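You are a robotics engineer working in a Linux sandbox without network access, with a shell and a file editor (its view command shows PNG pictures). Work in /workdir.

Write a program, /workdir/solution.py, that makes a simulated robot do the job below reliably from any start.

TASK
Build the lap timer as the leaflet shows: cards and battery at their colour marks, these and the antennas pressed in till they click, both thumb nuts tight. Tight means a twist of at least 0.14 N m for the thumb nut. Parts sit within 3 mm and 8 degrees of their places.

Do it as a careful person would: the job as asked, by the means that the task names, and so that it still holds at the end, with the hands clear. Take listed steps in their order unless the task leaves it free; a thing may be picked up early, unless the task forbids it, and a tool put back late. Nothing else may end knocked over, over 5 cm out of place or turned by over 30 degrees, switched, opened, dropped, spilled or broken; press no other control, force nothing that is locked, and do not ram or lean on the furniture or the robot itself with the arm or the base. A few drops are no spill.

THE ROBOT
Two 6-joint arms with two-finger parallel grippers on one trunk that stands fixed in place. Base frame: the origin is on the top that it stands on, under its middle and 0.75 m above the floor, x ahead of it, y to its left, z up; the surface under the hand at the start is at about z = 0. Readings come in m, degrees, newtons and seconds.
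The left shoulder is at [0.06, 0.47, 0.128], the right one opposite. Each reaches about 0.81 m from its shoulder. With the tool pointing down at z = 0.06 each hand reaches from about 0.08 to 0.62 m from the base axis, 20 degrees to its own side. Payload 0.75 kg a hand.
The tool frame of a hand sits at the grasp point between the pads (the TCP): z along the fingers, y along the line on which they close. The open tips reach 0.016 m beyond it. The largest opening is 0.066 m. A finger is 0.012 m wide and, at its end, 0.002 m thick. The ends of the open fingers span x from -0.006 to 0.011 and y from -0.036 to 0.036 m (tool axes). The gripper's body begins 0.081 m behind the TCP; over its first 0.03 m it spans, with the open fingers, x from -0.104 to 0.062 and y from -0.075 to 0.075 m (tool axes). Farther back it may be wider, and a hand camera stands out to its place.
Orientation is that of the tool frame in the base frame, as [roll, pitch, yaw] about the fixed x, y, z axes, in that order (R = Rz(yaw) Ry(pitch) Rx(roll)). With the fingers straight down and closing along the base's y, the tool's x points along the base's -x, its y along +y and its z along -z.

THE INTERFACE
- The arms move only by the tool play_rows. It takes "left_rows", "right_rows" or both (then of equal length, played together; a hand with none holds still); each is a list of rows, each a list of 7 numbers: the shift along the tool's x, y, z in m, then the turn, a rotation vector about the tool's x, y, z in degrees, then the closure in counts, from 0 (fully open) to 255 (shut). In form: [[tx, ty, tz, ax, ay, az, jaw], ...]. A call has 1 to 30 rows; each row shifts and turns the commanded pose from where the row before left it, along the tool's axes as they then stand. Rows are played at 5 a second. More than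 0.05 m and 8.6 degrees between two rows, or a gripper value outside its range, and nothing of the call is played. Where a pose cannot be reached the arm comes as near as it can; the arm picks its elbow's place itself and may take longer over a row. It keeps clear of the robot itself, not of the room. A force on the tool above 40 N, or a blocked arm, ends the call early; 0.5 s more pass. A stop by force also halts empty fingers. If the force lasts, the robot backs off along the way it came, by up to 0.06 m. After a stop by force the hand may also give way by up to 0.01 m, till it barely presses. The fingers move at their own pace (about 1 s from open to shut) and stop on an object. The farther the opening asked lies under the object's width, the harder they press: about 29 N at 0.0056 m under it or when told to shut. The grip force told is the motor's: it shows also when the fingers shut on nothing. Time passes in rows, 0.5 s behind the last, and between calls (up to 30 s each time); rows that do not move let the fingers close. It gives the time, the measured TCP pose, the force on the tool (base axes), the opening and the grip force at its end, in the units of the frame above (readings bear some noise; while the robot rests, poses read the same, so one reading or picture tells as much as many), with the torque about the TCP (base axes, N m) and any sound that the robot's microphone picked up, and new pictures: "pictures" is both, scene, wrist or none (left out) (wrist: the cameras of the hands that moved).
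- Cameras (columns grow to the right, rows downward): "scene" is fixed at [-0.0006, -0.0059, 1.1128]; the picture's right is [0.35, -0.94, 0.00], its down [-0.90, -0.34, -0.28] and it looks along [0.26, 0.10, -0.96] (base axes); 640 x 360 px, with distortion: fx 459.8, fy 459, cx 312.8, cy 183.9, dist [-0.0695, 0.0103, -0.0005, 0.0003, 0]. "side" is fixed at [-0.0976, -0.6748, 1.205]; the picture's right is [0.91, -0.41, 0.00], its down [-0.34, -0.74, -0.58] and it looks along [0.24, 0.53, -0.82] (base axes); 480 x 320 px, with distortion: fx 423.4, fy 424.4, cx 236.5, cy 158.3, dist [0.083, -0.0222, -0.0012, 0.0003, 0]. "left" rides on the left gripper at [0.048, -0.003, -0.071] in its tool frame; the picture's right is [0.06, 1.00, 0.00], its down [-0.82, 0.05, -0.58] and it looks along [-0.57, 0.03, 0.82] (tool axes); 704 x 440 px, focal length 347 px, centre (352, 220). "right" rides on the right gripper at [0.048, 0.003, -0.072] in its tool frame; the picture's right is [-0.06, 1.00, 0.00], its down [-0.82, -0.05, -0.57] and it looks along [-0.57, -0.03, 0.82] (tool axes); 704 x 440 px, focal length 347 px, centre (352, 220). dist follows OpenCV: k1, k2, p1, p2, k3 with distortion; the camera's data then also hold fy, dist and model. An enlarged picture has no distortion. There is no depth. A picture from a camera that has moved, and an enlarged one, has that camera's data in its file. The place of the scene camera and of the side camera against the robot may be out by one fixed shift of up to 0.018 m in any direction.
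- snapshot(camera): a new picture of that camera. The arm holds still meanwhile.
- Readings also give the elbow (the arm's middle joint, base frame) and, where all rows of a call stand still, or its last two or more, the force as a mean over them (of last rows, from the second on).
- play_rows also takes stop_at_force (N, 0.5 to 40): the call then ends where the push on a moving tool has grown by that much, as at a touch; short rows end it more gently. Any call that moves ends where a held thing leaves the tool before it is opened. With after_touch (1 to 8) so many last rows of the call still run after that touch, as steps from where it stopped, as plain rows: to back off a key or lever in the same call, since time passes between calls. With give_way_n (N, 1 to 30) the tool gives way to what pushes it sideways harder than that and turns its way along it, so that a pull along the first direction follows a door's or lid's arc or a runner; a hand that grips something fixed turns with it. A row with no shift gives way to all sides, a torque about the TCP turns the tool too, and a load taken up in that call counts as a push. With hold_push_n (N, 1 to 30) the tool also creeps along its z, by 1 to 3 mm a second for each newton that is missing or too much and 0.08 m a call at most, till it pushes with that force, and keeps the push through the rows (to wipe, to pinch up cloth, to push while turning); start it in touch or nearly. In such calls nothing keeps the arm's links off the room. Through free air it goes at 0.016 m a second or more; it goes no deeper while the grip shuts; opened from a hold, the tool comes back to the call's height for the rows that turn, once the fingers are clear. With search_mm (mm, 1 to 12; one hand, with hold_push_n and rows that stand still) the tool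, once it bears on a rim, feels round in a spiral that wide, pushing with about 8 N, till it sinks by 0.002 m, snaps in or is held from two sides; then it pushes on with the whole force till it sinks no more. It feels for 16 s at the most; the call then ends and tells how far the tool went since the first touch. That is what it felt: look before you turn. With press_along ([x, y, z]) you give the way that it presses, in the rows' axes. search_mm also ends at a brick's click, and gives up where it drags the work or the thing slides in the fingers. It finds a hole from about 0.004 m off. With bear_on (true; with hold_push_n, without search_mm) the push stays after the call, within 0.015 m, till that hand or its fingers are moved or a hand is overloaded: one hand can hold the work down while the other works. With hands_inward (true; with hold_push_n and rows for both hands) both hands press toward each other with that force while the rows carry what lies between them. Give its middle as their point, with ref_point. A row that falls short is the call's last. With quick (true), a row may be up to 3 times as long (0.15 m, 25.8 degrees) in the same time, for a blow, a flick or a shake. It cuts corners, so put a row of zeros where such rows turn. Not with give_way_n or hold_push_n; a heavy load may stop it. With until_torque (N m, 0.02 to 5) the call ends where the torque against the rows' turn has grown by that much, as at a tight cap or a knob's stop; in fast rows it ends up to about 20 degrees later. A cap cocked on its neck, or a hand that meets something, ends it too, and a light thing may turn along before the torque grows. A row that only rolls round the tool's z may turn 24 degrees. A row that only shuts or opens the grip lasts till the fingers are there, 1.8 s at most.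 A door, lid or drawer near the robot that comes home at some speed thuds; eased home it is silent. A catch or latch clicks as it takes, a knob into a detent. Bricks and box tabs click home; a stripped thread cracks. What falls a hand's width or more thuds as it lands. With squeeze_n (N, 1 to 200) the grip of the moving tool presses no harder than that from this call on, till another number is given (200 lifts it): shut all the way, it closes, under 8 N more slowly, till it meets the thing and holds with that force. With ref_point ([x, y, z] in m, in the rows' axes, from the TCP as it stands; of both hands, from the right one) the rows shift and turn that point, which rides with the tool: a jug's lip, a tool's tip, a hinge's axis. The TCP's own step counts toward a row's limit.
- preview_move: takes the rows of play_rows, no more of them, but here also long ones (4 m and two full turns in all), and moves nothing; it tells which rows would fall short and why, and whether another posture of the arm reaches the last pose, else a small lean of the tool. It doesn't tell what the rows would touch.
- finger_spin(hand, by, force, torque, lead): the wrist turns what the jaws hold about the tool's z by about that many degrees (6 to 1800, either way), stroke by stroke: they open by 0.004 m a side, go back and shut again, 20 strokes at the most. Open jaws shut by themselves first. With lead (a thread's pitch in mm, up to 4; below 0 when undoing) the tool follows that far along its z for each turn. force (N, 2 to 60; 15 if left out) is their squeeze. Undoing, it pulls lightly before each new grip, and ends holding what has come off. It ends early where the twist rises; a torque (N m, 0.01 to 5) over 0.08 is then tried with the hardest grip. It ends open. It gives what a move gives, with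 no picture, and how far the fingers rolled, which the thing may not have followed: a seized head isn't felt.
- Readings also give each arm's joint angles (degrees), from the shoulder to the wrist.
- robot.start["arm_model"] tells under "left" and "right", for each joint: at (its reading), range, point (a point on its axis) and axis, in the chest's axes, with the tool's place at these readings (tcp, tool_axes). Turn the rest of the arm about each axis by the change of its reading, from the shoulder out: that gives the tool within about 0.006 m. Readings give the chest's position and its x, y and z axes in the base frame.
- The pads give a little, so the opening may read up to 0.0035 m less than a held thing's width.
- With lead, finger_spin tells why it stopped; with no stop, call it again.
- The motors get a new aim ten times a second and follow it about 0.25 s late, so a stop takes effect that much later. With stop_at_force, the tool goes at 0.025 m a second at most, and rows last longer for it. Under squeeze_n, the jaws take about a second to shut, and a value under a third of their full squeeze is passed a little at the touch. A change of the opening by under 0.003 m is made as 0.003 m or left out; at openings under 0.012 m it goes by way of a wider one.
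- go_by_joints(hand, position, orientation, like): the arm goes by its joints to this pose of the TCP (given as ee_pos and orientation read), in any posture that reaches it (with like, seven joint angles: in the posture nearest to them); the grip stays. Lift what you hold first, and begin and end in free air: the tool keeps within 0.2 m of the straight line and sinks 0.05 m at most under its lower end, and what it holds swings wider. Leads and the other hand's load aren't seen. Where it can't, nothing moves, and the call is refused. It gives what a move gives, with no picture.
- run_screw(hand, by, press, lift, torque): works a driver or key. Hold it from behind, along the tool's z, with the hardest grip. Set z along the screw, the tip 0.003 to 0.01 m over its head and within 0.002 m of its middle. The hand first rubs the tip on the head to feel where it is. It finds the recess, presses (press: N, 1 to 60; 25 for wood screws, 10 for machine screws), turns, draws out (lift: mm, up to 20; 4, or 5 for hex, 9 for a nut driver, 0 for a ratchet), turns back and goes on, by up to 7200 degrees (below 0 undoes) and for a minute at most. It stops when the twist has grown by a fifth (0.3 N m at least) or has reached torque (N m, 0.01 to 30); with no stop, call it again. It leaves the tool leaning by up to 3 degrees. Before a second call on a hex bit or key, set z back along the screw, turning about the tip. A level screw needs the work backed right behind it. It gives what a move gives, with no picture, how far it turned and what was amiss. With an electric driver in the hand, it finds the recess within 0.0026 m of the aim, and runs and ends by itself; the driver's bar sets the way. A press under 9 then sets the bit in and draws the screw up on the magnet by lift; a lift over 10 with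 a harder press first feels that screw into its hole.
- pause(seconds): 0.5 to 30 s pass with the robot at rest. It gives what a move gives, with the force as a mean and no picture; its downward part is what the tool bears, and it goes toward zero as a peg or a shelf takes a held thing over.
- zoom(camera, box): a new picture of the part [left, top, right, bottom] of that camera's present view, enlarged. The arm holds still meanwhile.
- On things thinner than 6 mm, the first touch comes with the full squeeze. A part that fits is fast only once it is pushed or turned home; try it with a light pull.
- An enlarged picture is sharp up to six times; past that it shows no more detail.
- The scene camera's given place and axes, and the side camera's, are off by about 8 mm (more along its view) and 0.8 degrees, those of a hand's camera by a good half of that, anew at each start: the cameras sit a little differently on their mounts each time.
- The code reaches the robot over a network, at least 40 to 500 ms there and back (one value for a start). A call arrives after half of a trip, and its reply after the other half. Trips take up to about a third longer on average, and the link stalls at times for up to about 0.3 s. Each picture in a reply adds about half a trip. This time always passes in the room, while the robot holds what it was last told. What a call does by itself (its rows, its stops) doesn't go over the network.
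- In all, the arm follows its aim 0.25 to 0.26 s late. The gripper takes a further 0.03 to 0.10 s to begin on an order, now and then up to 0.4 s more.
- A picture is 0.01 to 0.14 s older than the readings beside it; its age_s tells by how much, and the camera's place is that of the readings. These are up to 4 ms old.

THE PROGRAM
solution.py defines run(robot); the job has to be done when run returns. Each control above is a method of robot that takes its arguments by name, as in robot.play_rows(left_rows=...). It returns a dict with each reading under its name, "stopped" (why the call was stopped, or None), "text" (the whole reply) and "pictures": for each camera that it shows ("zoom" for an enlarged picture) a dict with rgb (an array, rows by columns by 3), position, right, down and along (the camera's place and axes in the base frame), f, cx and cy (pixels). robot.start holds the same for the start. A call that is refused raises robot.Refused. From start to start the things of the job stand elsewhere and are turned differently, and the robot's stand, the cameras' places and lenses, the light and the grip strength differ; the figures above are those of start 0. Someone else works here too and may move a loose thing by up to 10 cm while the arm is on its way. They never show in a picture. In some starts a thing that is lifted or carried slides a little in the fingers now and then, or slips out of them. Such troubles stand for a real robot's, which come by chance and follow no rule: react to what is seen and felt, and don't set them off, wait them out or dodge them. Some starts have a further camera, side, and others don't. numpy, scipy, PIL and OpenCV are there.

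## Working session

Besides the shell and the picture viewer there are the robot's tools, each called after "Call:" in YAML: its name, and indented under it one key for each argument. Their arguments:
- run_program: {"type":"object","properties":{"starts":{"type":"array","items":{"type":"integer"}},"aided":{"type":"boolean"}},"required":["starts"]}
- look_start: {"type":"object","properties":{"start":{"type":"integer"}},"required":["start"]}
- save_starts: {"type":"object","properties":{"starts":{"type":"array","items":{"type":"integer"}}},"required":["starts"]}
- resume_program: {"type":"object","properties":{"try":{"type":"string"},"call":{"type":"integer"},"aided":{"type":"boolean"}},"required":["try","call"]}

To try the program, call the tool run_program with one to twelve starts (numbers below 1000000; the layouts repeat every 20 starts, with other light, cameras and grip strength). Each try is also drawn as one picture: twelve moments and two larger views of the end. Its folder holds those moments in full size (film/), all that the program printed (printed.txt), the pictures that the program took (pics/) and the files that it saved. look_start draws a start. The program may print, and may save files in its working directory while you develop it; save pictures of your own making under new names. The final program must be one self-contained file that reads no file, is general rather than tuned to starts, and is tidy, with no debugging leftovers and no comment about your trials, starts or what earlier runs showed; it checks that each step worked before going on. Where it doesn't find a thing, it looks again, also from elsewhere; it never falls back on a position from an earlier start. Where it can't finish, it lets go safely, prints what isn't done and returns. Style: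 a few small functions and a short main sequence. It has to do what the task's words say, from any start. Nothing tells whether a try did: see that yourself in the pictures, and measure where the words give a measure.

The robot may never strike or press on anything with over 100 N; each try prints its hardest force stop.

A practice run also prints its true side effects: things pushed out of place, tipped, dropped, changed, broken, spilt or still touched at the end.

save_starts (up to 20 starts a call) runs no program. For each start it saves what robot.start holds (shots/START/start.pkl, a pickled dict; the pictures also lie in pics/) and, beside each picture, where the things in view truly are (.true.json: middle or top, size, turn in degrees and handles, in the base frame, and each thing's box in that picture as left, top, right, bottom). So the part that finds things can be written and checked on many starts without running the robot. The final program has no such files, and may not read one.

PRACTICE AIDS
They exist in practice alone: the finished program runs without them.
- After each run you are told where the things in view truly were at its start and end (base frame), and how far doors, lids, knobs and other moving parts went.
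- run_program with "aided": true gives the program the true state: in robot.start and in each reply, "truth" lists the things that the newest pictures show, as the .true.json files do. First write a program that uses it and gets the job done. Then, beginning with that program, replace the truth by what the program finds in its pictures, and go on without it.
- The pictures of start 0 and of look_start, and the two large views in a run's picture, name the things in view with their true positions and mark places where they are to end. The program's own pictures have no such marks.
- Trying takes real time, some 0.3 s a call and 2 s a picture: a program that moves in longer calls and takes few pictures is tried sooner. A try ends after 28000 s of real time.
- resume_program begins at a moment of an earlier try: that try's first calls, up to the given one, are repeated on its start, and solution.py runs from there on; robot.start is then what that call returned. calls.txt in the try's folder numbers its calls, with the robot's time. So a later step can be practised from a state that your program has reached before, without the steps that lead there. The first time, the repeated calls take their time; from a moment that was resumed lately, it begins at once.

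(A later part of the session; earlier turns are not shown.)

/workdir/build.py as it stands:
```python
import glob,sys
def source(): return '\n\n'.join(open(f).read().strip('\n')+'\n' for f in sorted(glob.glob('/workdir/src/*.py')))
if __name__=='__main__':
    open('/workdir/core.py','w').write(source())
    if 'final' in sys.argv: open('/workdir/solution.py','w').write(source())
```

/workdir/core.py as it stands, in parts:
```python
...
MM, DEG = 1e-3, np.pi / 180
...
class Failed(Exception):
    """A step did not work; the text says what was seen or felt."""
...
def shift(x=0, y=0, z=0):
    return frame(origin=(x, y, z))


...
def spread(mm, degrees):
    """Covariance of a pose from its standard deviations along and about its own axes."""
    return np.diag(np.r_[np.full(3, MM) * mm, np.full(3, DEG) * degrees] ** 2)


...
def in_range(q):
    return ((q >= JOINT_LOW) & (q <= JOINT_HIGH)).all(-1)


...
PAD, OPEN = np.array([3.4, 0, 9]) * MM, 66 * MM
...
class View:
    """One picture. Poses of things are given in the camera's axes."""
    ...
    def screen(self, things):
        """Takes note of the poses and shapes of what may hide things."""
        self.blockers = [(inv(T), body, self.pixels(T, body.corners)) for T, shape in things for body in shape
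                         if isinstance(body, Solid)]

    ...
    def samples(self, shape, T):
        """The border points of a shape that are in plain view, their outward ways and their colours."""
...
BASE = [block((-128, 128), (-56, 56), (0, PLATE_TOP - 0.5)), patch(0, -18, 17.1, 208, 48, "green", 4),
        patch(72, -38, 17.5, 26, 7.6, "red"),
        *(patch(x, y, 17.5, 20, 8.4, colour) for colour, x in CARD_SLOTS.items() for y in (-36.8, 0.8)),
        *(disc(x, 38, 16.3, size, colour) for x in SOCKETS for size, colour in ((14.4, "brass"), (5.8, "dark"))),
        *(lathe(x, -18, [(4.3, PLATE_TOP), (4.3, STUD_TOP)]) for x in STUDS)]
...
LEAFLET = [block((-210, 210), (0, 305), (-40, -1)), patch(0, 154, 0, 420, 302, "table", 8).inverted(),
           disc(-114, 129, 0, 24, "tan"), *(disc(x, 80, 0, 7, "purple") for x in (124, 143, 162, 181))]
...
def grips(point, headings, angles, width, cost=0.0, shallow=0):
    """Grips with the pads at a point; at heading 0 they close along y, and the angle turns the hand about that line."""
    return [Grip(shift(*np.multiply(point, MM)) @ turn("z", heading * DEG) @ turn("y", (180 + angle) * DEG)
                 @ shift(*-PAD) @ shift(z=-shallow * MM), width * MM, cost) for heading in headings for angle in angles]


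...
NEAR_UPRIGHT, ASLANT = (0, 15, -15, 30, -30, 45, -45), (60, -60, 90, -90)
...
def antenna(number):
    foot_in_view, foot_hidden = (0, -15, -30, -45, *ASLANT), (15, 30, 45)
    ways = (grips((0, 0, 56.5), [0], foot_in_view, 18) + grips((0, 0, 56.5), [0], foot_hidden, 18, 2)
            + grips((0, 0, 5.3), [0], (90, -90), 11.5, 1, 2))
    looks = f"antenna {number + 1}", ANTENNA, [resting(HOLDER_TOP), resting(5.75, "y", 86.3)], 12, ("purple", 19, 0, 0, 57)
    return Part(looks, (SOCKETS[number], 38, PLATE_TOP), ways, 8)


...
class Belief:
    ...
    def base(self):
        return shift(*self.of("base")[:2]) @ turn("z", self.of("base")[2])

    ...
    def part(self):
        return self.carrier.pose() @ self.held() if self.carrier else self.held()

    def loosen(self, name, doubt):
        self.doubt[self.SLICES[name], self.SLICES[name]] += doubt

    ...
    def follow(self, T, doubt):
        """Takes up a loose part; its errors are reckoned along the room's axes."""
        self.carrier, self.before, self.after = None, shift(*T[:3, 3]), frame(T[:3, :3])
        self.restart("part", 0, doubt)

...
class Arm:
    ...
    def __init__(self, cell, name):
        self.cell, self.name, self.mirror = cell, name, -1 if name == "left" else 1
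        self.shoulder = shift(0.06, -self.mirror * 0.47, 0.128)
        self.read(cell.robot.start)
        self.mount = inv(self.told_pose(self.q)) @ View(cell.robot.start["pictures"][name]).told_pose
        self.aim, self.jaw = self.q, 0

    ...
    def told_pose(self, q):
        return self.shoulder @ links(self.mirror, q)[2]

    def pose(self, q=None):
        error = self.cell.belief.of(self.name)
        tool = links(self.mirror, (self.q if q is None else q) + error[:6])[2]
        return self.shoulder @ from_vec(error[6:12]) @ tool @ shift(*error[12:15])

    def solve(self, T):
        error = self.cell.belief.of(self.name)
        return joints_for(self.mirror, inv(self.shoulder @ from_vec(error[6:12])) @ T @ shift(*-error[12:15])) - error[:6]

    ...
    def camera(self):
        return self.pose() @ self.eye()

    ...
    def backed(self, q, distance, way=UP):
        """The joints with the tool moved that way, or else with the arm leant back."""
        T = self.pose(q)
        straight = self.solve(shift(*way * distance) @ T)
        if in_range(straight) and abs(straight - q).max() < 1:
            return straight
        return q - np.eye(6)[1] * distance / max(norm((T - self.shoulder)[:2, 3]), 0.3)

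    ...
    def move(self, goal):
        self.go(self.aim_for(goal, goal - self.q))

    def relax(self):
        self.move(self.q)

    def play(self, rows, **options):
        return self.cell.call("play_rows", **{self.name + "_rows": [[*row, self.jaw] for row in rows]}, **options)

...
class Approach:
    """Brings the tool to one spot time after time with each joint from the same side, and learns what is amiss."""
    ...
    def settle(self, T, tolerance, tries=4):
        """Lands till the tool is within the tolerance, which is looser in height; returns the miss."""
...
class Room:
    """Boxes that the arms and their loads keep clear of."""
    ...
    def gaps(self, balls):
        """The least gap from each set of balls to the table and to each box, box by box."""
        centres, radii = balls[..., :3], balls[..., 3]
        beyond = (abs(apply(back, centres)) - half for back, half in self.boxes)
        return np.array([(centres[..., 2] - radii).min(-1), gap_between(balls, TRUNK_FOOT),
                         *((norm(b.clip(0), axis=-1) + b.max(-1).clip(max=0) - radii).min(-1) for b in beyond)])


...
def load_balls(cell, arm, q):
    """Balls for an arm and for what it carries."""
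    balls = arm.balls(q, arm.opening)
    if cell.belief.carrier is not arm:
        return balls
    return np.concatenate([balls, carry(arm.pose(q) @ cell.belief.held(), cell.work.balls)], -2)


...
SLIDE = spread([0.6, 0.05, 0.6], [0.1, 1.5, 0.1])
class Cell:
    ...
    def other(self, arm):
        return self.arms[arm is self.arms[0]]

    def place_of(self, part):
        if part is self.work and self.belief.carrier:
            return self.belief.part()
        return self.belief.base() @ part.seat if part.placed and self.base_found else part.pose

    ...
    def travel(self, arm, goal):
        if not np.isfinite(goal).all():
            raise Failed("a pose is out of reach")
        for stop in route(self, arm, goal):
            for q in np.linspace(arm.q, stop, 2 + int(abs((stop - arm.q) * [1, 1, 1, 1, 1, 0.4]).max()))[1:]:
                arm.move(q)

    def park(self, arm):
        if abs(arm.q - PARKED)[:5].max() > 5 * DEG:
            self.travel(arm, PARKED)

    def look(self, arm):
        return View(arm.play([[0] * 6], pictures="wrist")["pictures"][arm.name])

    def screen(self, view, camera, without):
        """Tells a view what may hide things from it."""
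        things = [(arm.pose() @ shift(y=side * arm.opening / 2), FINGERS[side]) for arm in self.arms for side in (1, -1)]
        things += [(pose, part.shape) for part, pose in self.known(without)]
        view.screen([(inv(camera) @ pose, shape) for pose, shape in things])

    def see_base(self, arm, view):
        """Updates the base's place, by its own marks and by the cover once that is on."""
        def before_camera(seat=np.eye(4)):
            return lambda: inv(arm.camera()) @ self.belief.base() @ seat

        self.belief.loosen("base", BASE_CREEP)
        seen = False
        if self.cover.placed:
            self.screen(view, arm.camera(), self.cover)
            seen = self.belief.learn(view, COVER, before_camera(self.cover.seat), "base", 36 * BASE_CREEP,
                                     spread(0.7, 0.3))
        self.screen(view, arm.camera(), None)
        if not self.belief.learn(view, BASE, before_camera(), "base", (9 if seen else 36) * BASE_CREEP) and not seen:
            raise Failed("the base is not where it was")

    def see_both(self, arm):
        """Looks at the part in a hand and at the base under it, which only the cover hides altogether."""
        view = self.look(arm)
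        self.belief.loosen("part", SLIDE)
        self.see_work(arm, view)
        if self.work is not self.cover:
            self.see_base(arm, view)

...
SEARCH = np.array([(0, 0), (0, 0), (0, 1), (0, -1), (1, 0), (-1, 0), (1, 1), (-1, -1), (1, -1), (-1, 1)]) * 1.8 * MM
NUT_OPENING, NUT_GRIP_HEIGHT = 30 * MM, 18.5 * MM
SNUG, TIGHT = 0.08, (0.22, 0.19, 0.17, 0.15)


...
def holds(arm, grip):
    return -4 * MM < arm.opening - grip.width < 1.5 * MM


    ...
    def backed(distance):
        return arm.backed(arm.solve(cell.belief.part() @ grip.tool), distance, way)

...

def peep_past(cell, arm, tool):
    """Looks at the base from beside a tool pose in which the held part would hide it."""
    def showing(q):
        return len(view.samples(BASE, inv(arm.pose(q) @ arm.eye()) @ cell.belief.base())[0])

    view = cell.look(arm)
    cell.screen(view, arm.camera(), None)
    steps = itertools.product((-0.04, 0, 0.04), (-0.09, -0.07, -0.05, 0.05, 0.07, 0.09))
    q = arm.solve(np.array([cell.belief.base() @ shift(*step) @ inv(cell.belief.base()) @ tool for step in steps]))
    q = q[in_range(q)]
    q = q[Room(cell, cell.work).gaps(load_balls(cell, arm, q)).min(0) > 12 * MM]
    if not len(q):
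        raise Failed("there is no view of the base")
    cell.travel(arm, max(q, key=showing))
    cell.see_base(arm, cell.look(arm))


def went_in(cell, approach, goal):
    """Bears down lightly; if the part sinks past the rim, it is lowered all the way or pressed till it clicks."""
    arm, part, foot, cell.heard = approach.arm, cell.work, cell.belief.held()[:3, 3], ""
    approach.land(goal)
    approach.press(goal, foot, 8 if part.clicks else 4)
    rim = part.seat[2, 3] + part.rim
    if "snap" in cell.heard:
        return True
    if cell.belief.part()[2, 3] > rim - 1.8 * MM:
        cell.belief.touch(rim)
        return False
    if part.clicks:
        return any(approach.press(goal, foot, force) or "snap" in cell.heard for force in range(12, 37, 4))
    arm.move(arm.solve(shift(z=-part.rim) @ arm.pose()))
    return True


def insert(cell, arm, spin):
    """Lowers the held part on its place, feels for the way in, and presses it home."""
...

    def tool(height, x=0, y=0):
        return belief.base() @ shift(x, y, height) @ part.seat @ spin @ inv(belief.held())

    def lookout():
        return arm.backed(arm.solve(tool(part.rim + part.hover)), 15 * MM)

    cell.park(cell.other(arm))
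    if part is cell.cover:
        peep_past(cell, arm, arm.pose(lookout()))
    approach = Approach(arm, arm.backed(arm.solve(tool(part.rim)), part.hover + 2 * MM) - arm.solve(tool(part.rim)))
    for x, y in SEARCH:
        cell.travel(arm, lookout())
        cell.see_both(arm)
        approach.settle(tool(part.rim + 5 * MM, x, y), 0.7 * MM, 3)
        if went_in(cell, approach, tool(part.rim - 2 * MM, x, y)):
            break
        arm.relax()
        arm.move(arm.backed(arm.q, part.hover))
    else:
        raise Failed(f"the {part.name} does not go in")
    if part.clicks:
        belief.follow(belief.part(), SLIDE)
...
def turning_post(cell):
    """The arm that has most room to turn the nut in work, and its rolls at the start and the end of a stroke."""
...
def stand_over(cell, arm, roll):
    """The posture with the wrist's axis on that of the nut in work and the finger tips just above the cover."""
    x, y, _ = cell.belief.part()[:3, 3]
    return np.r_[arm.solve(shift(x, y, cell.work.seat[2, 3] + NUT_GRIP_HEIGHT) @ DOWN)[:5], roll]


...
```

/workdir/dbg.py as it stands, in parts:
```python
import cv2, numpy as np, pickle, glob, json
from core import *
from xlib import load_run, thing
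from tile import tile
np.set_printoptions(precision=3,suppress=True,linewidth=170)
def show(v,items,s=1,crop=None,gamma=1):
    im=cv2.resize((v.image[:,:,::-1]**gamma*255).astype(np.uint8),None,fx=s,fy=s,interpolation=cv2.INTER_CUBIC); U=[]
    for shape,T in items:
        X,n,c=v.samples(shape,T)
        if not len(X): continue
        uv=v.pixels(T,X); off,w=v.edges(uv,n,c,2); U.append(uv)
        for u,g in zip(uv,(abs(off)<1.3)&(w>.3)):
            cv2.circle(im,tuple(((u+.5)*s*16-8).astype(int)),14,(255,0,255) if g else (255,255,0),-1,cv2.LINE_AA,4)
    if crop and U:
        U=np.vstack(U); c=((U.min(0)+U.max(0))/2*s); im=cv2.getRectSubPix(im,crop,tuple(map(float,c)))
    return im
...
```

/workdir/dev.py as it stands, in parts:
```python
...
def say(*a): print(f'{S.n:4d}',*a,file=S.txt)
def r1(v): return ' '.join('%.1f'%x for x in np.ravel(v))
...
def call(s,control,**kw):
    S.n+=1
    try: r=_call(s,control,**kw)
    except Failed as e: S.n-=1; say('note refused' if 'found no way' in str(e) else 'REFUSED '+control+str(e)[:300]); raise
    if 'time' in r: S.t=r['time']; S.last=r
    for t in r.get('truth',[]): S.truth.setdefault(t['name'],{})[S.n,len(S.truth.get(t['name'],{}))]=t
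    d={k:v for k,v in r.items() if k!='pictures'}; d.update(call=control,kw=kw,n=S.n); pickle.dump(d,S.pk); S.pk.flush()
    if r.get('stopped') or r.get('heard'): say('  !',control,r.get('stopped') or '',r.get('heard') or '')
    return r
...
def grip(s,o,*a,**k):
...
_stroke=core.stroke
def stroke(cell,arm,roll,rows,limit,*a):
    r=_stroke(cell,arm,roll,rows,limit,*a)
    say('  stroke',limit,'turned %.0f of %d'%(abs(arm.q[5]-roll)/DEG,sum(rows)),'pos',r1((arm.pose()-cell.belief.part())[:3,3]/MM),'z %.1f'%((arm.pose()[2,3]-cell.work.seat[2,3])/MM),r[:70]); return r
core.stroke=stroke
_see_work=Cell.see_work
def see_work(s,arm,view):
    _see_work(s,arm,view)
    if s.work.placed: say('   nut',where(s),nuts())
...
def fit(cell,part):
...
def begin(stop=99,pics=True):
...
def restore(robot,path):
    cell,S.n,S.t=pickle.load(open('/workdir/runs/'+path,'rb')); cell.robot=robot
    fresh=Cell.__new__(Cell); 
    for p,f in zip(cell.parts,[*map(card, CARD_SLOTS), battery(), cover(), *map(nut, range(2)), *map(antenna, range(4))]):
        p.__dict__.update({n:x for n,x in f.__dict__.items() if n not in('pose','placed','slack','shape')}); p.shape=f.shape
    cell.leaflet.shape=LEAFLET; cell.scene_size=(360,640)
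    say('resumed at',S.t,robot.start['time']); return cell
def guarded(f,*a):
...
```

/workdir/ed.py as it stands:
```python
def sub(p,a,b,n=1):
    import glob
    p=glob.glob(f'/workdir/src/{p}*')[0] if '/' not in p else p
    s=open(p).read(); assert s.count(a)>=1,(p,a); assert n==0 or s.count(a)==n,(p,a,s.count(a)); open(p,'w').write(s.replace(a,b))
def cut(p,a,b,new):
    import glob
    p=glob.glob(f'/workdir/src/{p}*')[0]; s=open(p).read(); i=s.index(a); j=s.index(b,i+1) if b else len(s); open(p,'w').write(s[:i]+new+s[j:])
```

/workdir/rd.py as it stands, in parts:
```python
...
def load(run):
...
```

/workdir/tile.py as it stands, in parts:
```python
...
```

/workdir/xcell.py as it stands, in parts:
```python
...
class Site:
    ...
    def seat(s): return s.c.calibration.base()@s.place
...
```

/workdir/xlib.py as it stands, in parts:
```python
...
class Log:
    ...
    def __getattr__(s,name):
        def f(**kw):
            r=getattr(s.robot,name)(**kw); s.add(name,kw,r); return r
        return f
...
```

```bash
cd /workdir
python3 - <<'E'
from ed import *
sub('9','SNUG, TIGHT = 0.08, (0.22, 0.19, 0.17, 0.15)\n','SNUG, TIGHT, HARDEST_TWIST = 0.08, 0.145, 0.25\n')
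cut('9','def stroke(',None,'''def stroke(cell, arm, roll, rows, limit, off_axis=0):
    """Comes down on the nut, grips and rolls the wrist, and rises again; tells whether the twist grew to the limit."""
    arm.move(arm.backed(stand_over(cell, arm, roll), 22 * MM))
    cell.belief.loosen("part", spread([1.5, 1.5, 0.7], 0.1))
    cell.see_work(arm, cell.look(arm))
    q = stand_over(cell, arm, roll)
    Approach(arm, arm.backed(q, 18 * MM) - q).settle(arm.pose(q) @ shift(-off_axis), 1.1 * MM, 3)
    arm.relax()
    arm.grip(0)
    if not holds(arm, cell.grip):
        raise Failed(f"the fingers missed the {cell.work.name}")
    stop = arm.play([[0, 0, 0, 0, 0, angle] for angle in rows], until_torque=limit)["stopped"]
    arm.relax()
    arm.grip(NUT_OPENING)
    arm.move(arm.backed(arm.q, 22 * MM))
    return "torque" in (stop or "")


def tighten(cell):
    """Runs the nut down till it is snug, twists it hard with the middle of the pads, and tests the twist."""
    cell.belief.follow(cell.place_of(cell.work) @ shift(z=3 * MM), spread([3, 3, 2], 0.5))
    arm, first, last = turning_post(cell)
    cell.park(cell.other(arm))
    arm.grip(NUT_OPENING)
    cell.travel(arm, arm.backed(stand_over(cell, arm, first), 22 * MM))
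    long_stroke = [20] * round(abs(last - first) / DEG / 20 - 0.4)
    for _ in range(10 * 18 // len(long_stroke)):
        if stroke(cell, arm, first, long_stroke, SNUG):
            reached = [stroke(cell, arm, first, [4] * 10, limit, PAD[0]) for limit in (HARDEST_TWIST, HARDEST_TWIST, TIGHT)]
            if any(reached):
                cell.work.slack = False
                return
    raise Failed(f"the {cell.work.name} does not get tight")
''')
sub('/workdir/dev.py',"'z %.1f'%((arm.pose()[2,3]-cell.work.seat[2,3])/MM),r[:70]); return r","r); return r")
sub('/workdir/dev.py',"'pos',r1((arm.pose()-cell.belief.part())[:3,3]/MM),","")
sub('/workdir/dev.py',"    if r.get('stopped') or r.get('heard')","""    if 'until_torque' in kw:
        a=[a for a in s.arms if a.name+'_rows' in kw][0]; say('   twist Tz',r[a.name+'_torque'][2],'w',r[a.name+'_gripper_width'],r[a.name+'_grip_force'],'nut at',r1((inv(a.pose())@s.belief.part())[:3,3]/MM))
    if r.get('stopped') or r.get('heard')""")
E
python3 build.py
cat > solution.py <<'E'
import sys; sys.path.insert(0,'/workdir')
import dev,core
from dev import *
def go(robot):
    cell=dev.restore(robot,'019_start0/ck_n6.pk')
    for p in cell.parts[6:]: core.fit(cell,p)
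    for a in cell.arms: cell.park(a)
def run(robot):
    dev.begin(); dev.guarded(go,robot)
E
```

```text
(no output)
```

Call:
resume_program:
  try: "019_start0"
  call: 388
  aided: true

```text
start 0: the program ran to its end; ended at 1163 s after 408 calls; force stops 0; side effects: lt mast3 is still touched; picture: runs/026_start0/film.png
truly, at the start (base frame, m): timer base middle [0.346, 0.02, 0.031], turned -90.0 degrees; timer cover middle [0.461, 0.395, 0.02], turned 115.0 degrees; receiver card middle [0.265, 0.308, 0.025], turned -159.0 degrees; receiver card middle [0.238, 0.379, 0.025], turned -159.0 degrees; receiver card middle [0.279, 0.273, 0.026], turned -159.0 degrees; receiver card middle [0.251, 0.344, 0.025], turned -159.0 degrees; timer battery middle [0.203, 0.129, 0.011], turned -56.0 degrees; thumb nut middle [0.401, -0.19, 0.007], turned 154.0 degrees; thumb nut middle [0.124, -0.289, 0.007], turned 78.0 degrees; antenna middle [0.342, -0.206, 0.043], turned 177.0 degrees; antenna middle [0.34, -0.253, 0.043], turned 177.0 degrees; antenna middle [0.337, -0.301, 0.043], turned 177.0 degrees; antenna middle [0.334, -0.349, 0.043], turned 177.0 degrees; antenna holder middle [0.338, -0.277, 0.007], turned -93.0 degrees; card holder middle [0.269, 0.306, 0.007], turned -69.0 degrees; leaflet middle [0.577, 0.006, 0.133], turned -86.0 degrees
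truly, at the end (base frame, m): timer base middle [0.341, 0.018, 0.031], turned -91.0 degrees; timer cover middle [0.323, 0.018, 0.036], turned 89.0 degrees; thumb nut middle [0.32, -0.093, 0.062], turned 43.0 degrees; thumb nut middle [0.324, 0.131, 0.061], turned -89.0 degrees; antenna middle [0.342, -0.206, 0.043], turned 177.0 degrees; antenna middle [0.339, -0.253, 0.043], turned 177.0 degrees; antenna middle [0.336, -0.301, 0.043], turned 177.0 degrees; antenna middle [0.376, 0.104, 0.086], turned -169.0 degrees; leaflet middle [0.577, 0.006, 0.133], turned -86.0 degrees; card holder middle [0.264, 0.306, 0.007], turned -68.0 degrees; cracked boom middle [0.268, 0.691, 0.024], turned -82.0 degrees; antenna holder middle [0.338, -0.277, 0.007], turned -93.0 degrees
antenna 1: the base is not where it was
antenna 1: the base is not where it was
antenna 1: the base is not where it was
antenna 1: the base is not where it was
antenna 1: the base is not where it was
antenna 1: the base is not where it was
```

```bash
cd /workdir && grep -v "see part\|land\|shut" runs/026_start0/log.txt | cut -c1-170 | sed 's/; the commanded pose is now the measured one//'
```

```text
 388 resumed at 487.8 487.8
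 388 t488 CHECKPOINT 6
 388 t488 CHECKPOINT n6
 388 t488 TIGHTEN 
 395    nut -1.8 -1.4 2.7 tilt 0.1 [([0.346, 0.02, 0.031], -90.0), ([0.326, 0.132, 0.066], 25.0)]
 401    twist Tz 0.12 w 0.0185 28.5 nut at -0.3 -0.5 15.4
 404   stroke 0.08 turned 319 of 320 False
 406    nut -1.7 -1.4 2.2 tilt 0.2 [([0.346, 0.02, 0.031], -90.0), ([0.326, 0.132, 0.066], 65.0)]
 412    twist Tz 0.15 w 0.0185 29.1 nut at 0.5 -0.9 15.1
 415   stroke 0.08 turned 319 of 320 False
 417    nut -1.3 -2.2 1.9 tilt 0.3 [([0.345, 0.02, 0.031], -90.0), ([0.325, 0.132, 0.065], 105.0)]
 423    twist Tz 0.14 w 0.0185 29.5 nut at 0.5 -0.5 15.5
 426   stroke 0.08 turned 319 of 320 False
 428    nut -1.3 -2.4 1.5 tilt 0.3 [([0.345, 0.02, 0.031], -89.0), ([0.325, 0.132, 0.064], 146.0)]
 438    twist Tz 0.1 w 0.0185 29.5 nut at 0.2 -0.3 16.2
 441   stroke 0.08 turned 320 of 320 False
 443    nut -1.3 -2.7 1.1 tilt 0.4 [([0.345, 0.02, 0.031], -89.0), ([0.325, 0.132, 0.064], -171.0)]
 450    twist Tz 0.08 w 0.0185 28.9 nut at -0.9 -0.1 16.1
 453   stroke 0.08 turned 319 of 320 False
 455    nut -1.0 -2.8 0.6 tilt 0.4 [([0.345, 0.02, 0.031], -89.0), ([0.325, 0.132, 0.063], -130.0)]
 461    twist Tz 0.12 w 0.0188 28.7 nut at -0.4 -0.1 16.2
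 464   stroke 0.08 turned 319 of 320 False
 466    nut -1.0 -2.9 0.3 tilt 0.5 [([0.345, 0.02, 0.031], -89.0), ([0.324, 0.132, 0.062], -90.0)]
 472    twist Tz 0.11 w 0.0185 29.0 nut at -0.3 0.1 17.7
 475   stroke 0.08 turned 320 of 320 False
 477    nut -0.8 -3.0 -0.2 tilt 0.5 [([0.345, 0.02, 0.031], -89.0), ([0.324, 0.132, 0.061], -49.0)]
 483    twist Tz -0.19 w 0.0185 28.6 nut at -0.4 -0.3 18.7
 483   ! play_rows stopped in row 4 (left hand): the torque grew by the amount asked 
 486   stroke 0.08 turned 54 of 320 True
 488    nut -1.0 -3.2 -0.4 tilt 0.5 [([0.345, 0.02, 0.031], -89.0), ([0.324, 0.132, 0.061], -81.0)]
 495    twist Tz 0.27 w 0.0188 29.0 nut at 6.1 0.1 18.3
 498   stroke 0.25 turned 39 of 40 False
 500    nut -1.0 -3.3 -0.7 tilt 0.5 [([0.345, 0.02, 0.031], -89.0), ([0.324, 0.132, 0.061], -84.0)]
 506    twist Tz 0.29 w 0.0188 29.0 nut at 6.8 0.2 18.6
 509   stroke 0.25 turned 39 of 40 False
 511    nut -1.1 -3.2 -1.1 tilt 0.6 [([0.345, 0.02, 0.031], -89.0), ([0.324, 0.132, 0.061], -87.0)]
 517    twist Tz -0.18 w 0.0185 28.7 nut at 3.8 -0.1 19.6
 517   ! play_rows stopped in row 6 (left hand): the torque grew by the amount asked 
 520   stroke 0.145 turned 19 of 40 True
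 520 t688 CHECKPOINT 7
 520 t688 TAKE thumb nut 2 right w20 tilt0 at 402.1 -191.9 -0.0
 537 t708 INSERT 
 541    see cover 44/45   -1.1 -0.8 0.7 -0.0 -0.1 0.3 | res -0.1 -0.1 0.6 0.0 -0.1 0.1
 541    see base 12/12   -0.5 -0.6 -0.7 -0.1 0.0 -0.1 | res -0.3 -0.0 -0.7 0.0 0.0 -0.0
 554    press 4 0.5 -0.7 3.7 tilt 0.1 F 0.1 -1.1 8.8
 559    released 1.0 -1.0 2.8 tilt 1.2
 559 t734 CHECKPOINT n7
 559 t734 TIGHTEN 
 567    nut 0.8 -2.2 2.2 tilt 0.1 [([0.344, 0.02, 0.031], -89.0), ([0.326, -0.092, 0.066], -111.0), ([0.324, 0.132, 0.061], -88.0)]
 573    twist Tz 0.1 w 0.0185 29.3 nut at -0.2 -0.9 15.3
 576   stroke 0.08 turned 320 of 320 False
 578    nut 0.9 -2.5 1.4 tilt 0.1 [([0.344, 0.02, 0.031], -90.0), ([0.326, -0.092, 0.065], -66.0), ([0.324, 0.132, 0.061], -88.0)]
 584    twist Tz 0.13 w 0.0185 29.0 nut at 2.9 1.9 16.4
 587   stroke 0.08 turned 319 of 320 False
 589    nut 1.3 -5.3 1.2 tilt 0.2 [([0.343, 0.019, 0.031], -90.0), ([0.323, -0.093, 0.065], -22.0), ([0.324, 0.131, 0.061], -89.0)]
 596    twist Tz 0.07 w 0.0185 29.2 nut at -0.5 -0.8 16.9
 599   stroke 0.08 turned 319 of 320 False
 601    nut 1.2 -5.1 0.6 tilt 0.2 [([0.343, 0.019, 0.031], -90.0), ([0.323, -0.093, 0.064], 23.0), ([0.324, 0.131, 0.061], -89.0)]
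 615    twist Tz 0.1 w 0.0185 28.6 nut at 0.9 0.7 16.7
 618   stroke 0.08 turned 320 of 320 False
 620    nut 1.4 -6.6 0.3 tilt 0.2 [([0.342, 0.019, 0.031], -91.0), ([0.321, -0.093, 0.063], 64.0), ([0.324, 0.131, 0.061], -89.0)]
 626    twist Tz 0.1 w 0.0185 28.7 nut at -0.0 -0.5 17.4
 629   stroke 0.08 turned 319 of 320 False
 631    nut 1.3 -6.7 -0.2 tilt 0.2 [([0.342, 0.019, 0.031], -91.0), ([0.321, -0.093, 0.063], 106.0), ([0.324, 0.131, 0.061], -89.0)]
 637    twist Tz 0.14 w 0.0188 29.0 nut at 0.4 -0.2 17.4
 640   stroke 0.08 turned 319 of 320 False
 642    nut 1.4 -7.0 -0.7 tilt 0.3 [([0.341, 0.019, 0.031], -91.0), ([0.321, -0.093, 0.062], 147.0), ([0.324, 0.131, 0.061], -89.0)]
 649    twist Tz -0.16 w 0.0188 29.0 nut at 0.2 0.5 18.4
 649   ! play_rows stopped in row 4 (right hand): the torque grew by the amount asked 
 652   stroke 0.08 turned 53 of 320 True
 654    nut 1.5 -7.3 -1.2 tilt 0.3 [([0.341, 0.019, 0.031], -91.0), ([0.321, -0.093, 0.062], 94.0), ([0.324, 0.131, 0.061], -89.0)]
 660    twist Tz 0.26 w 0.0188 28.2 nut at 5.8 0.2 18.8
 663   stroke 0.25 turned 39 of 40 False
 665    nut 1.6 -7.7 -1.6 tilt 0.3 [([0.341, 0.018, 0.031], -91.0), ([0.32, -0.093, 0.062], 64.0), ([0.324, 0.131, 0.061], -89.0)]
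 680    twist Tz 0.31 w 0.0185 29.1 nut at 4.7 0.3 19.5
 683   stroke 0.25 turned 39 of 40 False
 685    nut 1.7 -7.7 -2.0 tilt 0.3 [([0.341, 0.018, 0.031], -91.0), ([0.32, -0.093, 0.062], 43.0), ([0.324, 0.131, 0.061], -89.0)]
 692    twist Tz -0.18 w 0.0188 28.6 nut at 4.9 -0.1 19.7
 692   ! play_rows stopped in row 5 (right hand): the torque grew by the amount asked 
 695   stroke 0.145 turned 15 of 40 True
 695 t930 CHECKPOINT 8
 695 t930 TAKE antenna 1 right w18 tilt30 at 336.5 -351.8 14.0
 711 t947 INSERT 
 716    see cover 0/8 BAD J0 0.0 0.0 0.0 0.0 -0.0 -0.0 | res 0.0 0.0 0.0 0.0 -0.0 -0.0
 716    see base 0/8 BAD J0 0.0 -0.0 0.0 0.0 -0.0 -0.0 | res 0.0 -0.0 0.0 0.0 -0.0 -0.0
 716 FAILED the base is not where it was
 716 t954 STAND_BACK 
 718 t957 SURVEY
 729    see base 655/676   1.6 -3.4 -2.0 -0.5 0.1 -0.8 | res 0.0 0.5 -1.9 -0.2 0.1 -0.0
 729   base 342.6 15.9 -90.8 | le_(482,-3) an_(153,-467) an(339,-304) an(342,-256) an(344,-208) missing []
 729 t960 INSERT 
 732    see cover 0/8 BAD J0 0.0 0.0 0.0 -0.0 -0.0 0.0 | res 0.0 0.0 0.0 -0.0 -0.0 0.0
 732    see base 0/8 BAD J0 0.0 0.0 0.0 -0.0 -0.0 0.0 | res 0.0 0.0 0.0 -0.0 -0.0 0.0
 732 FAILED the base is not where it was
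 732 t996 STAND_BACK 
 734 t998 SURVEY
 745    see base 653/676   0.0 0.4 -1.8 -0.3 0.0 -0.1 | res -0.0 0.5 -1.5 -0.2 0.0 -0.0
 745   base 342.5 15.9 -90.8 | le_(483,-3) an_(153,-467) an(339,-304) an(342,-256) an(344,-208) missing []
 745 t1002 INSERT 
 748    see cover 0/8 BAD J0 0.0 0.0 -0.0 -0.0 0.0 -0.0 | res 0.0 0.0 -0.0 -0.0 0.0 -0.0
 748    see base 0/8 BAD J0 0.0 -0.0 0.0 -0.0 0.0 -0.0 | res 0.0 -0.0 0.0 -0.0 0.0 -0.0
 748 FAILED the base is not where it was
 748 t1038 STAND_BACK 
 750 t1040 SURVEY
 761    see base 650/676   -0.0 0.4 -1.4 -0.2 0.0 -0.0 | res -0.0 0.4 -1.3 -0.1 0.0 -0.0
 761   base 342.5 15.9 -90.8 | le_(483,-3) an_(153,-467) an(339,-304) an(342,-256) an(344,-208) missing []
 761 t1044 INSERT 
 764    see cover 0/8 BAD J0 0.0 0.0 0.0 0.0 -0.0 0.0 | res 0.0 0.0 0.0 0.0 -0.0 0.0
 764    see base 0/8 BAD J0 0.0 0.0 0.0 0.0 -0.0 0.0 | res 0.0 0.0 0.0 0.0 -0.0 0.0
 764 FAILED the base is not where it was
 764 t1079 STAND_BACK 
 766 t1081 SURVEY
 777    see base 653/676   -0.0 0.4 -1.4 -0.2 0.0 0.0 | res -0.0 0.4 -1.2 -0.1 0.0 0.0
 777   base 342.5 15.9 -90.8 | le_(483,-3) an_(153,-467) an(339,-304) an(342,-256) an(344,-208) missing []
 777 t1085 INSERT 
 780    see cover 0/8 BAD J0 0.0 0.0 0.0 0.0 -0.0 0.0 | res 0.0 0.0 0.0 0.0 -0.0 0.0
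 780    see base 0/8 BAD J0 0.0 0.0 0.0 0.0 -0.0 0.0 | res 0.0 0.0 0.0 0.0 -0.0 0.0
 780 FAILED the base is not where it was
 780 t1121 STAND_BACK 
 782 t1123 SURVEY
 793    see base 651/676   -0.0 0.3 -1.1 -0.1 0.0 0.0 | res -0.0 0.3 -1.0 -0.1 0.0 0.0
 793   base 342.5 15.9 -90.8 | le_(483,-3) an_(153,-467) an(339,-304) an(342,-256) an(344,-208) missing []
 793 t1127 INSERT 
 796    see cover 0/8 BAD J0 0.0 0.0 0.0 0.0 -0.0 -0.0 | res 0.0 0.0 0.0 0.0 -0.0 -0.0
 796    see base 0/8 BAD J0 0.0 -0.0 -0.0 0.0 -0.0 -0.0 | res 0.0 -0.0 -0.0 0.0 -0.0 -0.0
 796 FAILED the base is not where it was
 796 GAVE UP the base is not where it was
 796 t1162 END
```

```bash
cd /workdir; ls runs/026_start0/d071* runs/026_start0/d0685* runs/019_start0/d04[3-7]*; python3 tile.py v/a.png 2 0.7 runs/026_start0/d0716_part.jpg runs/026_start0/d0685_part.jpg $(ls runs/019_start0/d04[4-7]*base* | head -2)
```

```text
runs/019_start0/d0431_part.jpg
runs/019_start0/d0436_part.jpg
runs/019_start0/d0451_base.jpg
runs/019_start0/d0451_cover.jpg
runs/019_start0/d0451_part.jpg
runs/019_start0/d0464_base.jpg
runs/019_start0/d0464_cover.jpg
runs/019_start0/d0464_part.jpg
runs/019_start0/d0477_part.jpg
runs/026_start0/d0685_part.jpg
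runs/026_start0/d0716_base.jpg
runs/026_start0/d0716_cover.jpg
runs/026_start0/d0716_part.jpg
```

View /workdir/v/a.png

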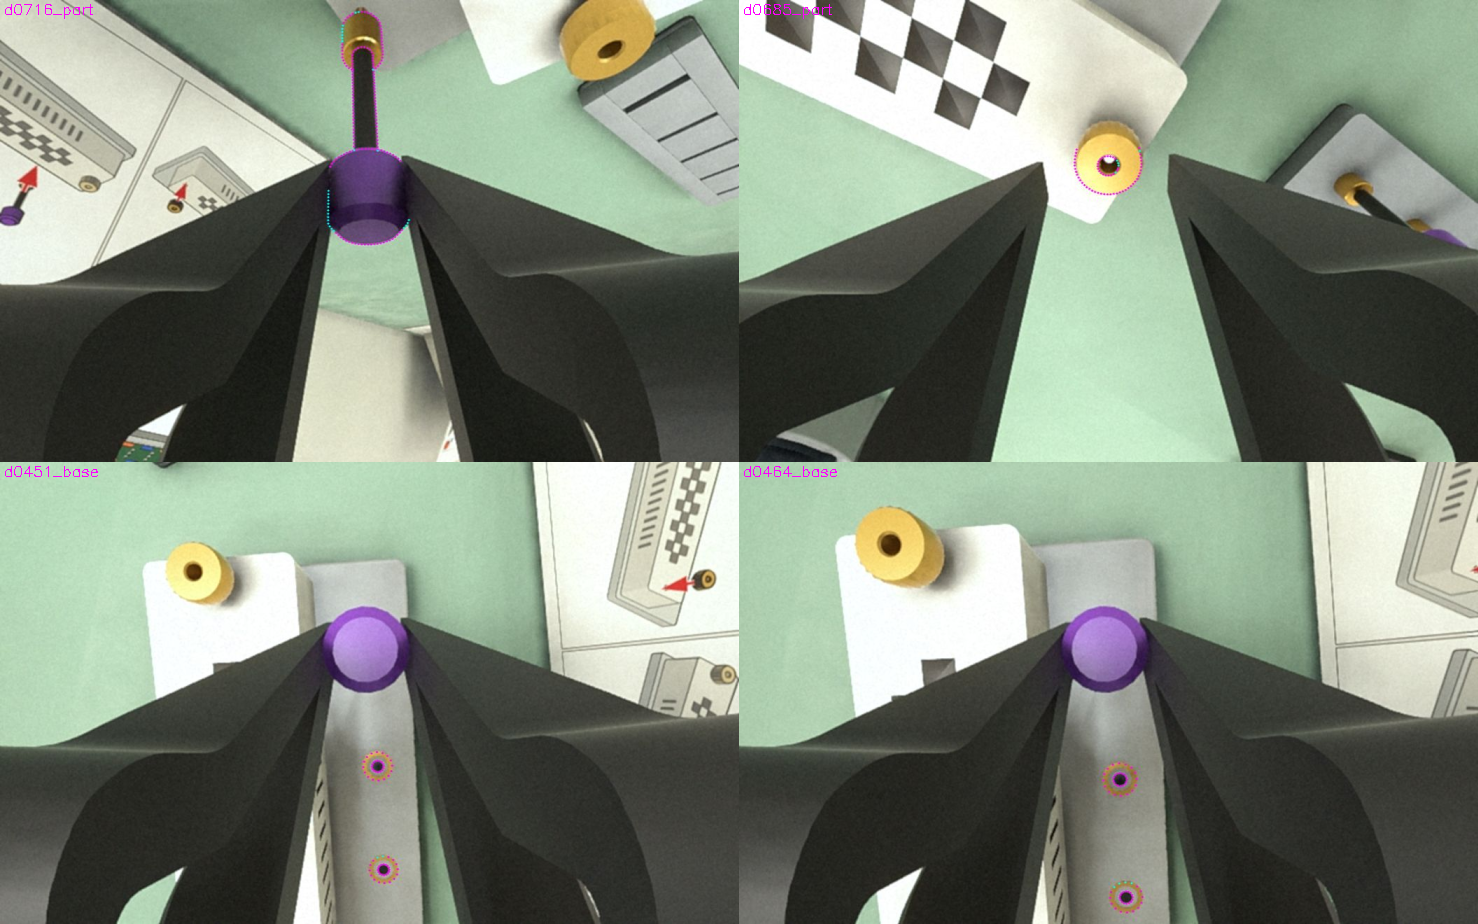

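```bash
cd /workdir && python3 - <<'E'
from ed import *
cut('9','def peep_past(','def went_in(','''def size_up(cell, arm):
    """Looks at the held part and at the base; where too little of that shows from here, also from close by."""
    def showing(q):
        seen = inv(arm.pose(q) @ arm.eye()) @ cell.belief.base()
        cell.screen(view, arm.pose(q) @ arm.eye(), None, shift(*(arm.pose(q) - arm.pose())[:3, 3]))
        return len(view.samples(BASE, seen)[0])

    view = cell.look(arm)
''')
E
git -C /workdir status >/dev/null 2>&1 || echo nogit; grep -n "screen" src/*.py
```

```text
nogit
src/3_vision.py:37:    def screen(self, things):
src/7_cell.py:76:    def screen(self, view, camera, without):
src/7_cell.py:80:        view.screen([(inv(camera) @ pose, shape) for pose, shape in things])
src/7_cell.py:90:            self.screen(view, arm.camera(), self.cover)
src/7_cell.py:93:        self.screen(view, arm.camera(), None)
src/7_cell.py:107:        self.screen(view, arm.camera(), self.work)
src/8_finding.py:57:    cell.screen(view, camera, thing)
src/9_actions.py:95:        cell.screen(view, arm.pose(q) @ arm.eye(), None, shift(*(arm.pose(q) - arm.pose())[:3, 3]))
```

```bash
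cd /workdir && python3 - <<'E'
from ed import *
cut('9','def size_up(','def went_in(','''def size_up(cell, arm, lookout):
    """Looks at the held part and the base from a posture; if little of the base shows there, first from close by."""
    base_shows = cell.showing(arm, lookout) > 40
    if not base_shows:
        q = arm.solve(SIDESTEPS @ arm.pose(lookout))
        q = q[in_range(q)]
        q = q[Room(cell, cell.work).gaps(load_balls(cell, arm, q)).min(0) > 12 * MM]
        if not len(q):
            raise Failed("there is no view of the base")
        steps = norm((arm.pose(q) - arm.pose(lookout))[:, :3, 3], axis=1)
        cell.travel(arm, q[np.argmax([min(cell.showing(arm, p), 150) for p in q] / (0.1 + steps))])
        cell.see_base(arm, cell.look(arm))
    cell.travel(arm, lookout)
    view = cell.look(arm)
    cell.belief.loosen("part", SLIDE)
    cell.see_work(arm, view)
    if base_shows:
        cell.see_base(arm, view)


''')
sub('9','NUT_OPENING, NUT_GRIP','''SIDESTEPS = np.array([shift(r * np.cos(a), r * np.sin(a), z) for r in (0.035, 0.06, 0.09) for z in (0, 0.04)
                      for a in np.arange(12) * np.pi / 6])
NUT_OPENING, NUT_GRIP''')
sub('9','''    def lookout():
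        return arm.backed(arm.solve(tool(part.rim + part.hover)), 15 * MM)

''','')
sub('9','''    if part is cell.cover:
        peep_past(cell, arm, arm.pose(lookout()))
''','')
sub('9','''        cell.travel(arm, lookout())
        cell.see_both(arm)
''','''        size_up(cell, arm, arm.backed(arm.solve(tool(part.rim + part.hover)), 15 * MM))
''')
cut('7','    def see_both(','    def see_work(','')
sub('7','''    def see_base(self''','''    def showing(self, arm, q):
        """How many border points of the base the hand's camera would have in view in a posture."""
        present, arm.q = arm.q, q
        self.screen(arm.lens, arm.camera(), None)
        points, _, _ = arm.lens.samples(BASE, inv(arm.camera()) @ self.belief.base())
        arm.q = present
        return len(points)

    def see_base(self''')
sub('5','''        self.mount = inv(self.told_pose(self.q)) @ View(cell.robot.start["pictures"][name]).told_pose
''','''        self.lens = View(cell.robot.start["pictures"][name])
        self.mount = inv(self.told_pose(self.q)) @ self.lens.told_pose
''')
sub('4','''    foot_in_view, foot_hidden = (0, -15, -30, -45, *ASLANT), (15, 30, 45)
    ways = (grips((0, 0, 56.5), [0], foot_in_view, 18) + grips((0, 0, 56.5), [0], foot_hidden, 18, 2)
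            + grips((0, 0, 5.3), [0], (90, -90), 11.5, 1, 2))
''','''    by_view_of_foot = ((0, -15), 0), ((15, -30), 0.5), ((30, 45, -45, *ASLANT), 2)
    ways = [grip for angles, cost in by_view_of_foot for grip in grips((0, 0, 56.5), [0], angles, 18, cost)]
    ways += grips((0, 0, 5.3), [0], (90, -90), 11.5, 1, 2)
''')
sub('/workdir/dev.py',"cell.leaflet.shape=LEAFLET;","""
    for a in cell.arms:
        if not hasattr(a,'lens'): a.lens=View(pickle.load(open('/workdir/shots/0/start.pkl','rb'))['pictures'][a.name])
    cell.leaflet.shape=LEAFLET;""".lstrip('\n').lstrip())
E
python3 build.py; sed -n '/^def restore/,/^def guarded/p' dev.py; grep -n "see_both\|peep" src/*.py dev.py t6.py
cat > solution.py <<'E'
import sys; sys.path.insert(0,'/workdir')
import dev,core
from dev import *
def go(robot):
    cell=dev.restore(robot,'026_start0/ck_8.pk')
    for k,n in ((7,6),(6,2)):
        cell.work=cell.parts[k]
        cell.belief.follow(cell.place_of(cell.work), spread([5, 5, 1], 0.5))
        arm,first,last=turning_post(cell); cell.park(cell.other(arm)); arm.grip(NUT_OPENING)
        cell.travel(arm, arm.backed(stand_over(cell, arm, first), 22 * MM))
        for i in range(n): core.stroke(cell,arm,first,[4]*10,.25,PAD[0])
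        cell.see_work(arm,cell.look(arm))
    for p in cell.parts[8:]: core.fit(cell,p)
    for a in cell.arms: cell.park(a)
def run(robot):
    dev.begin(); dev.guarded(go,robot)
E
```

```text
def restore(robot,path):
    cell,S.n,S.t=pickle.load(open('/workdir/runs/'+path,'rb')); cell.robot=robot
    fresh=Cell.__new__(Cell); 
    for p,f in zip(cell.parts,[*map(card, CARD_SLOTS), battery(), cover(), *map(nut, range(2)), *map(antenna, range(4))]):
        p.__dict__.update({n:x for n,x in f.__dict__.items() if n not in('pose','placed','slack','shape')}); p.shape=f.shape
    for a in cell.arms:
        if not hasattr(a,'lens'): a.lens=View(pickle.load(open('/workdir/shots/0/start.pkl','rb'))['pictures'][a.name])
    cell.leaflet.shape=LEAFLET; cell.scene_size=(360,640)
    say('resumed at',S.t,robot.start['time']); return cell
def guarded(f,*a):
```

Call:
resume_program:
  try: "026_start0"
  call: 695
  aided: true

```text
start 0: the program ran to its end; ended at 1260 s after 288 calls; force stops 0; side effects: none; picture: runs/027_start0/film.png
truly, at the start (base frame, m): timer base middle [0.346, 0.02, 0.031], turned -90.0 degrees; timer cover middle [0.461, 0.395, 0.02], turned 115.0 degrees; receiver card middle [0.265, 0.308, 0.025], turned -159.0 degrees; receiver card middle [0.238, 0.379, 0.025], turned -159.0 degrees; receiver card middle [0.279, 0.273, 0.026], turned -159.0 degrees; receiver card middle [0.251, 0.344, 0.025], turned -159.0 degrees; timer battery middle [0.203, 0.129, 0.011], turned -56.0 degrees; thumb nut middle [0.401, -0.19, 0.007], turned 154.0 degrees; thumb nut middle [0.124, -0.289, 0.007], turned 78.0 degrees; antenna middle [0.342, -0.206, 0.043], turned 177.0 degrees; antenna middle [0.34, -0.253, 0.043], turned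 177.0 degrees; antenna middle [0.337, -0.301, 0.043], turned 177.0 degrees; antenna middle [0.334, -0.349, 0.043], turned 177.0 degrees; antenna holder middle [0.338, -0.277, 0.007], turned -93.0 degrees; card holder middle [0.269, 0.306, 0.007], turned -69.0 degrees; leaflet middle [0.577, 0.006, 0.133], turned -86.0 degrees
truly, at the end (base frame, m): timer base middle [0.341, 0.018, 0.031], turned -91.0 degrees; timer cover middle [0.323, 0.018, 0.036], turned 89.0 degrees; receiver card middle [0.324, 0.099, 0.031], turned 179.0 degrees; receiver card middle [0.323, 0.063, 0.029], turned 179.0 degrees; receiver card middle [0.322, 0.027, 0.03], turned 179.0 degrees; receiver card middle [0.322, -0.009, 0.029], turned 179.0 degrees; timer battery middle [0.32, -0.053, 0.03], turned 179.0 degrees; thumb nut middle [0.32, -0.093, 0.062], turned 31.0 degrees; thumb nut middle [0.324, 0.131, 0.061], turned -90.0 degrees; antenna middle [0.378, -0.009, 0.045], turned 178.0 degrees; antenna middle [0.377, -0.063, 0.045], turned -156.0 degrees; antenna middle [0.379, 0.045, 0.045], turned 98.0 degrees; antenna middle [0.38, 0.099, 0.045], turned -171.0 degrees; card holder middle [0.264, 0.306, 0.007], turned -68.0 degrees; cracked boom middle [0.268, 0.691, 0.024], turned -82.0 degrees; antenna holder middle [0.335, -0.279, 0.007], turned -93.0 degrees
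```

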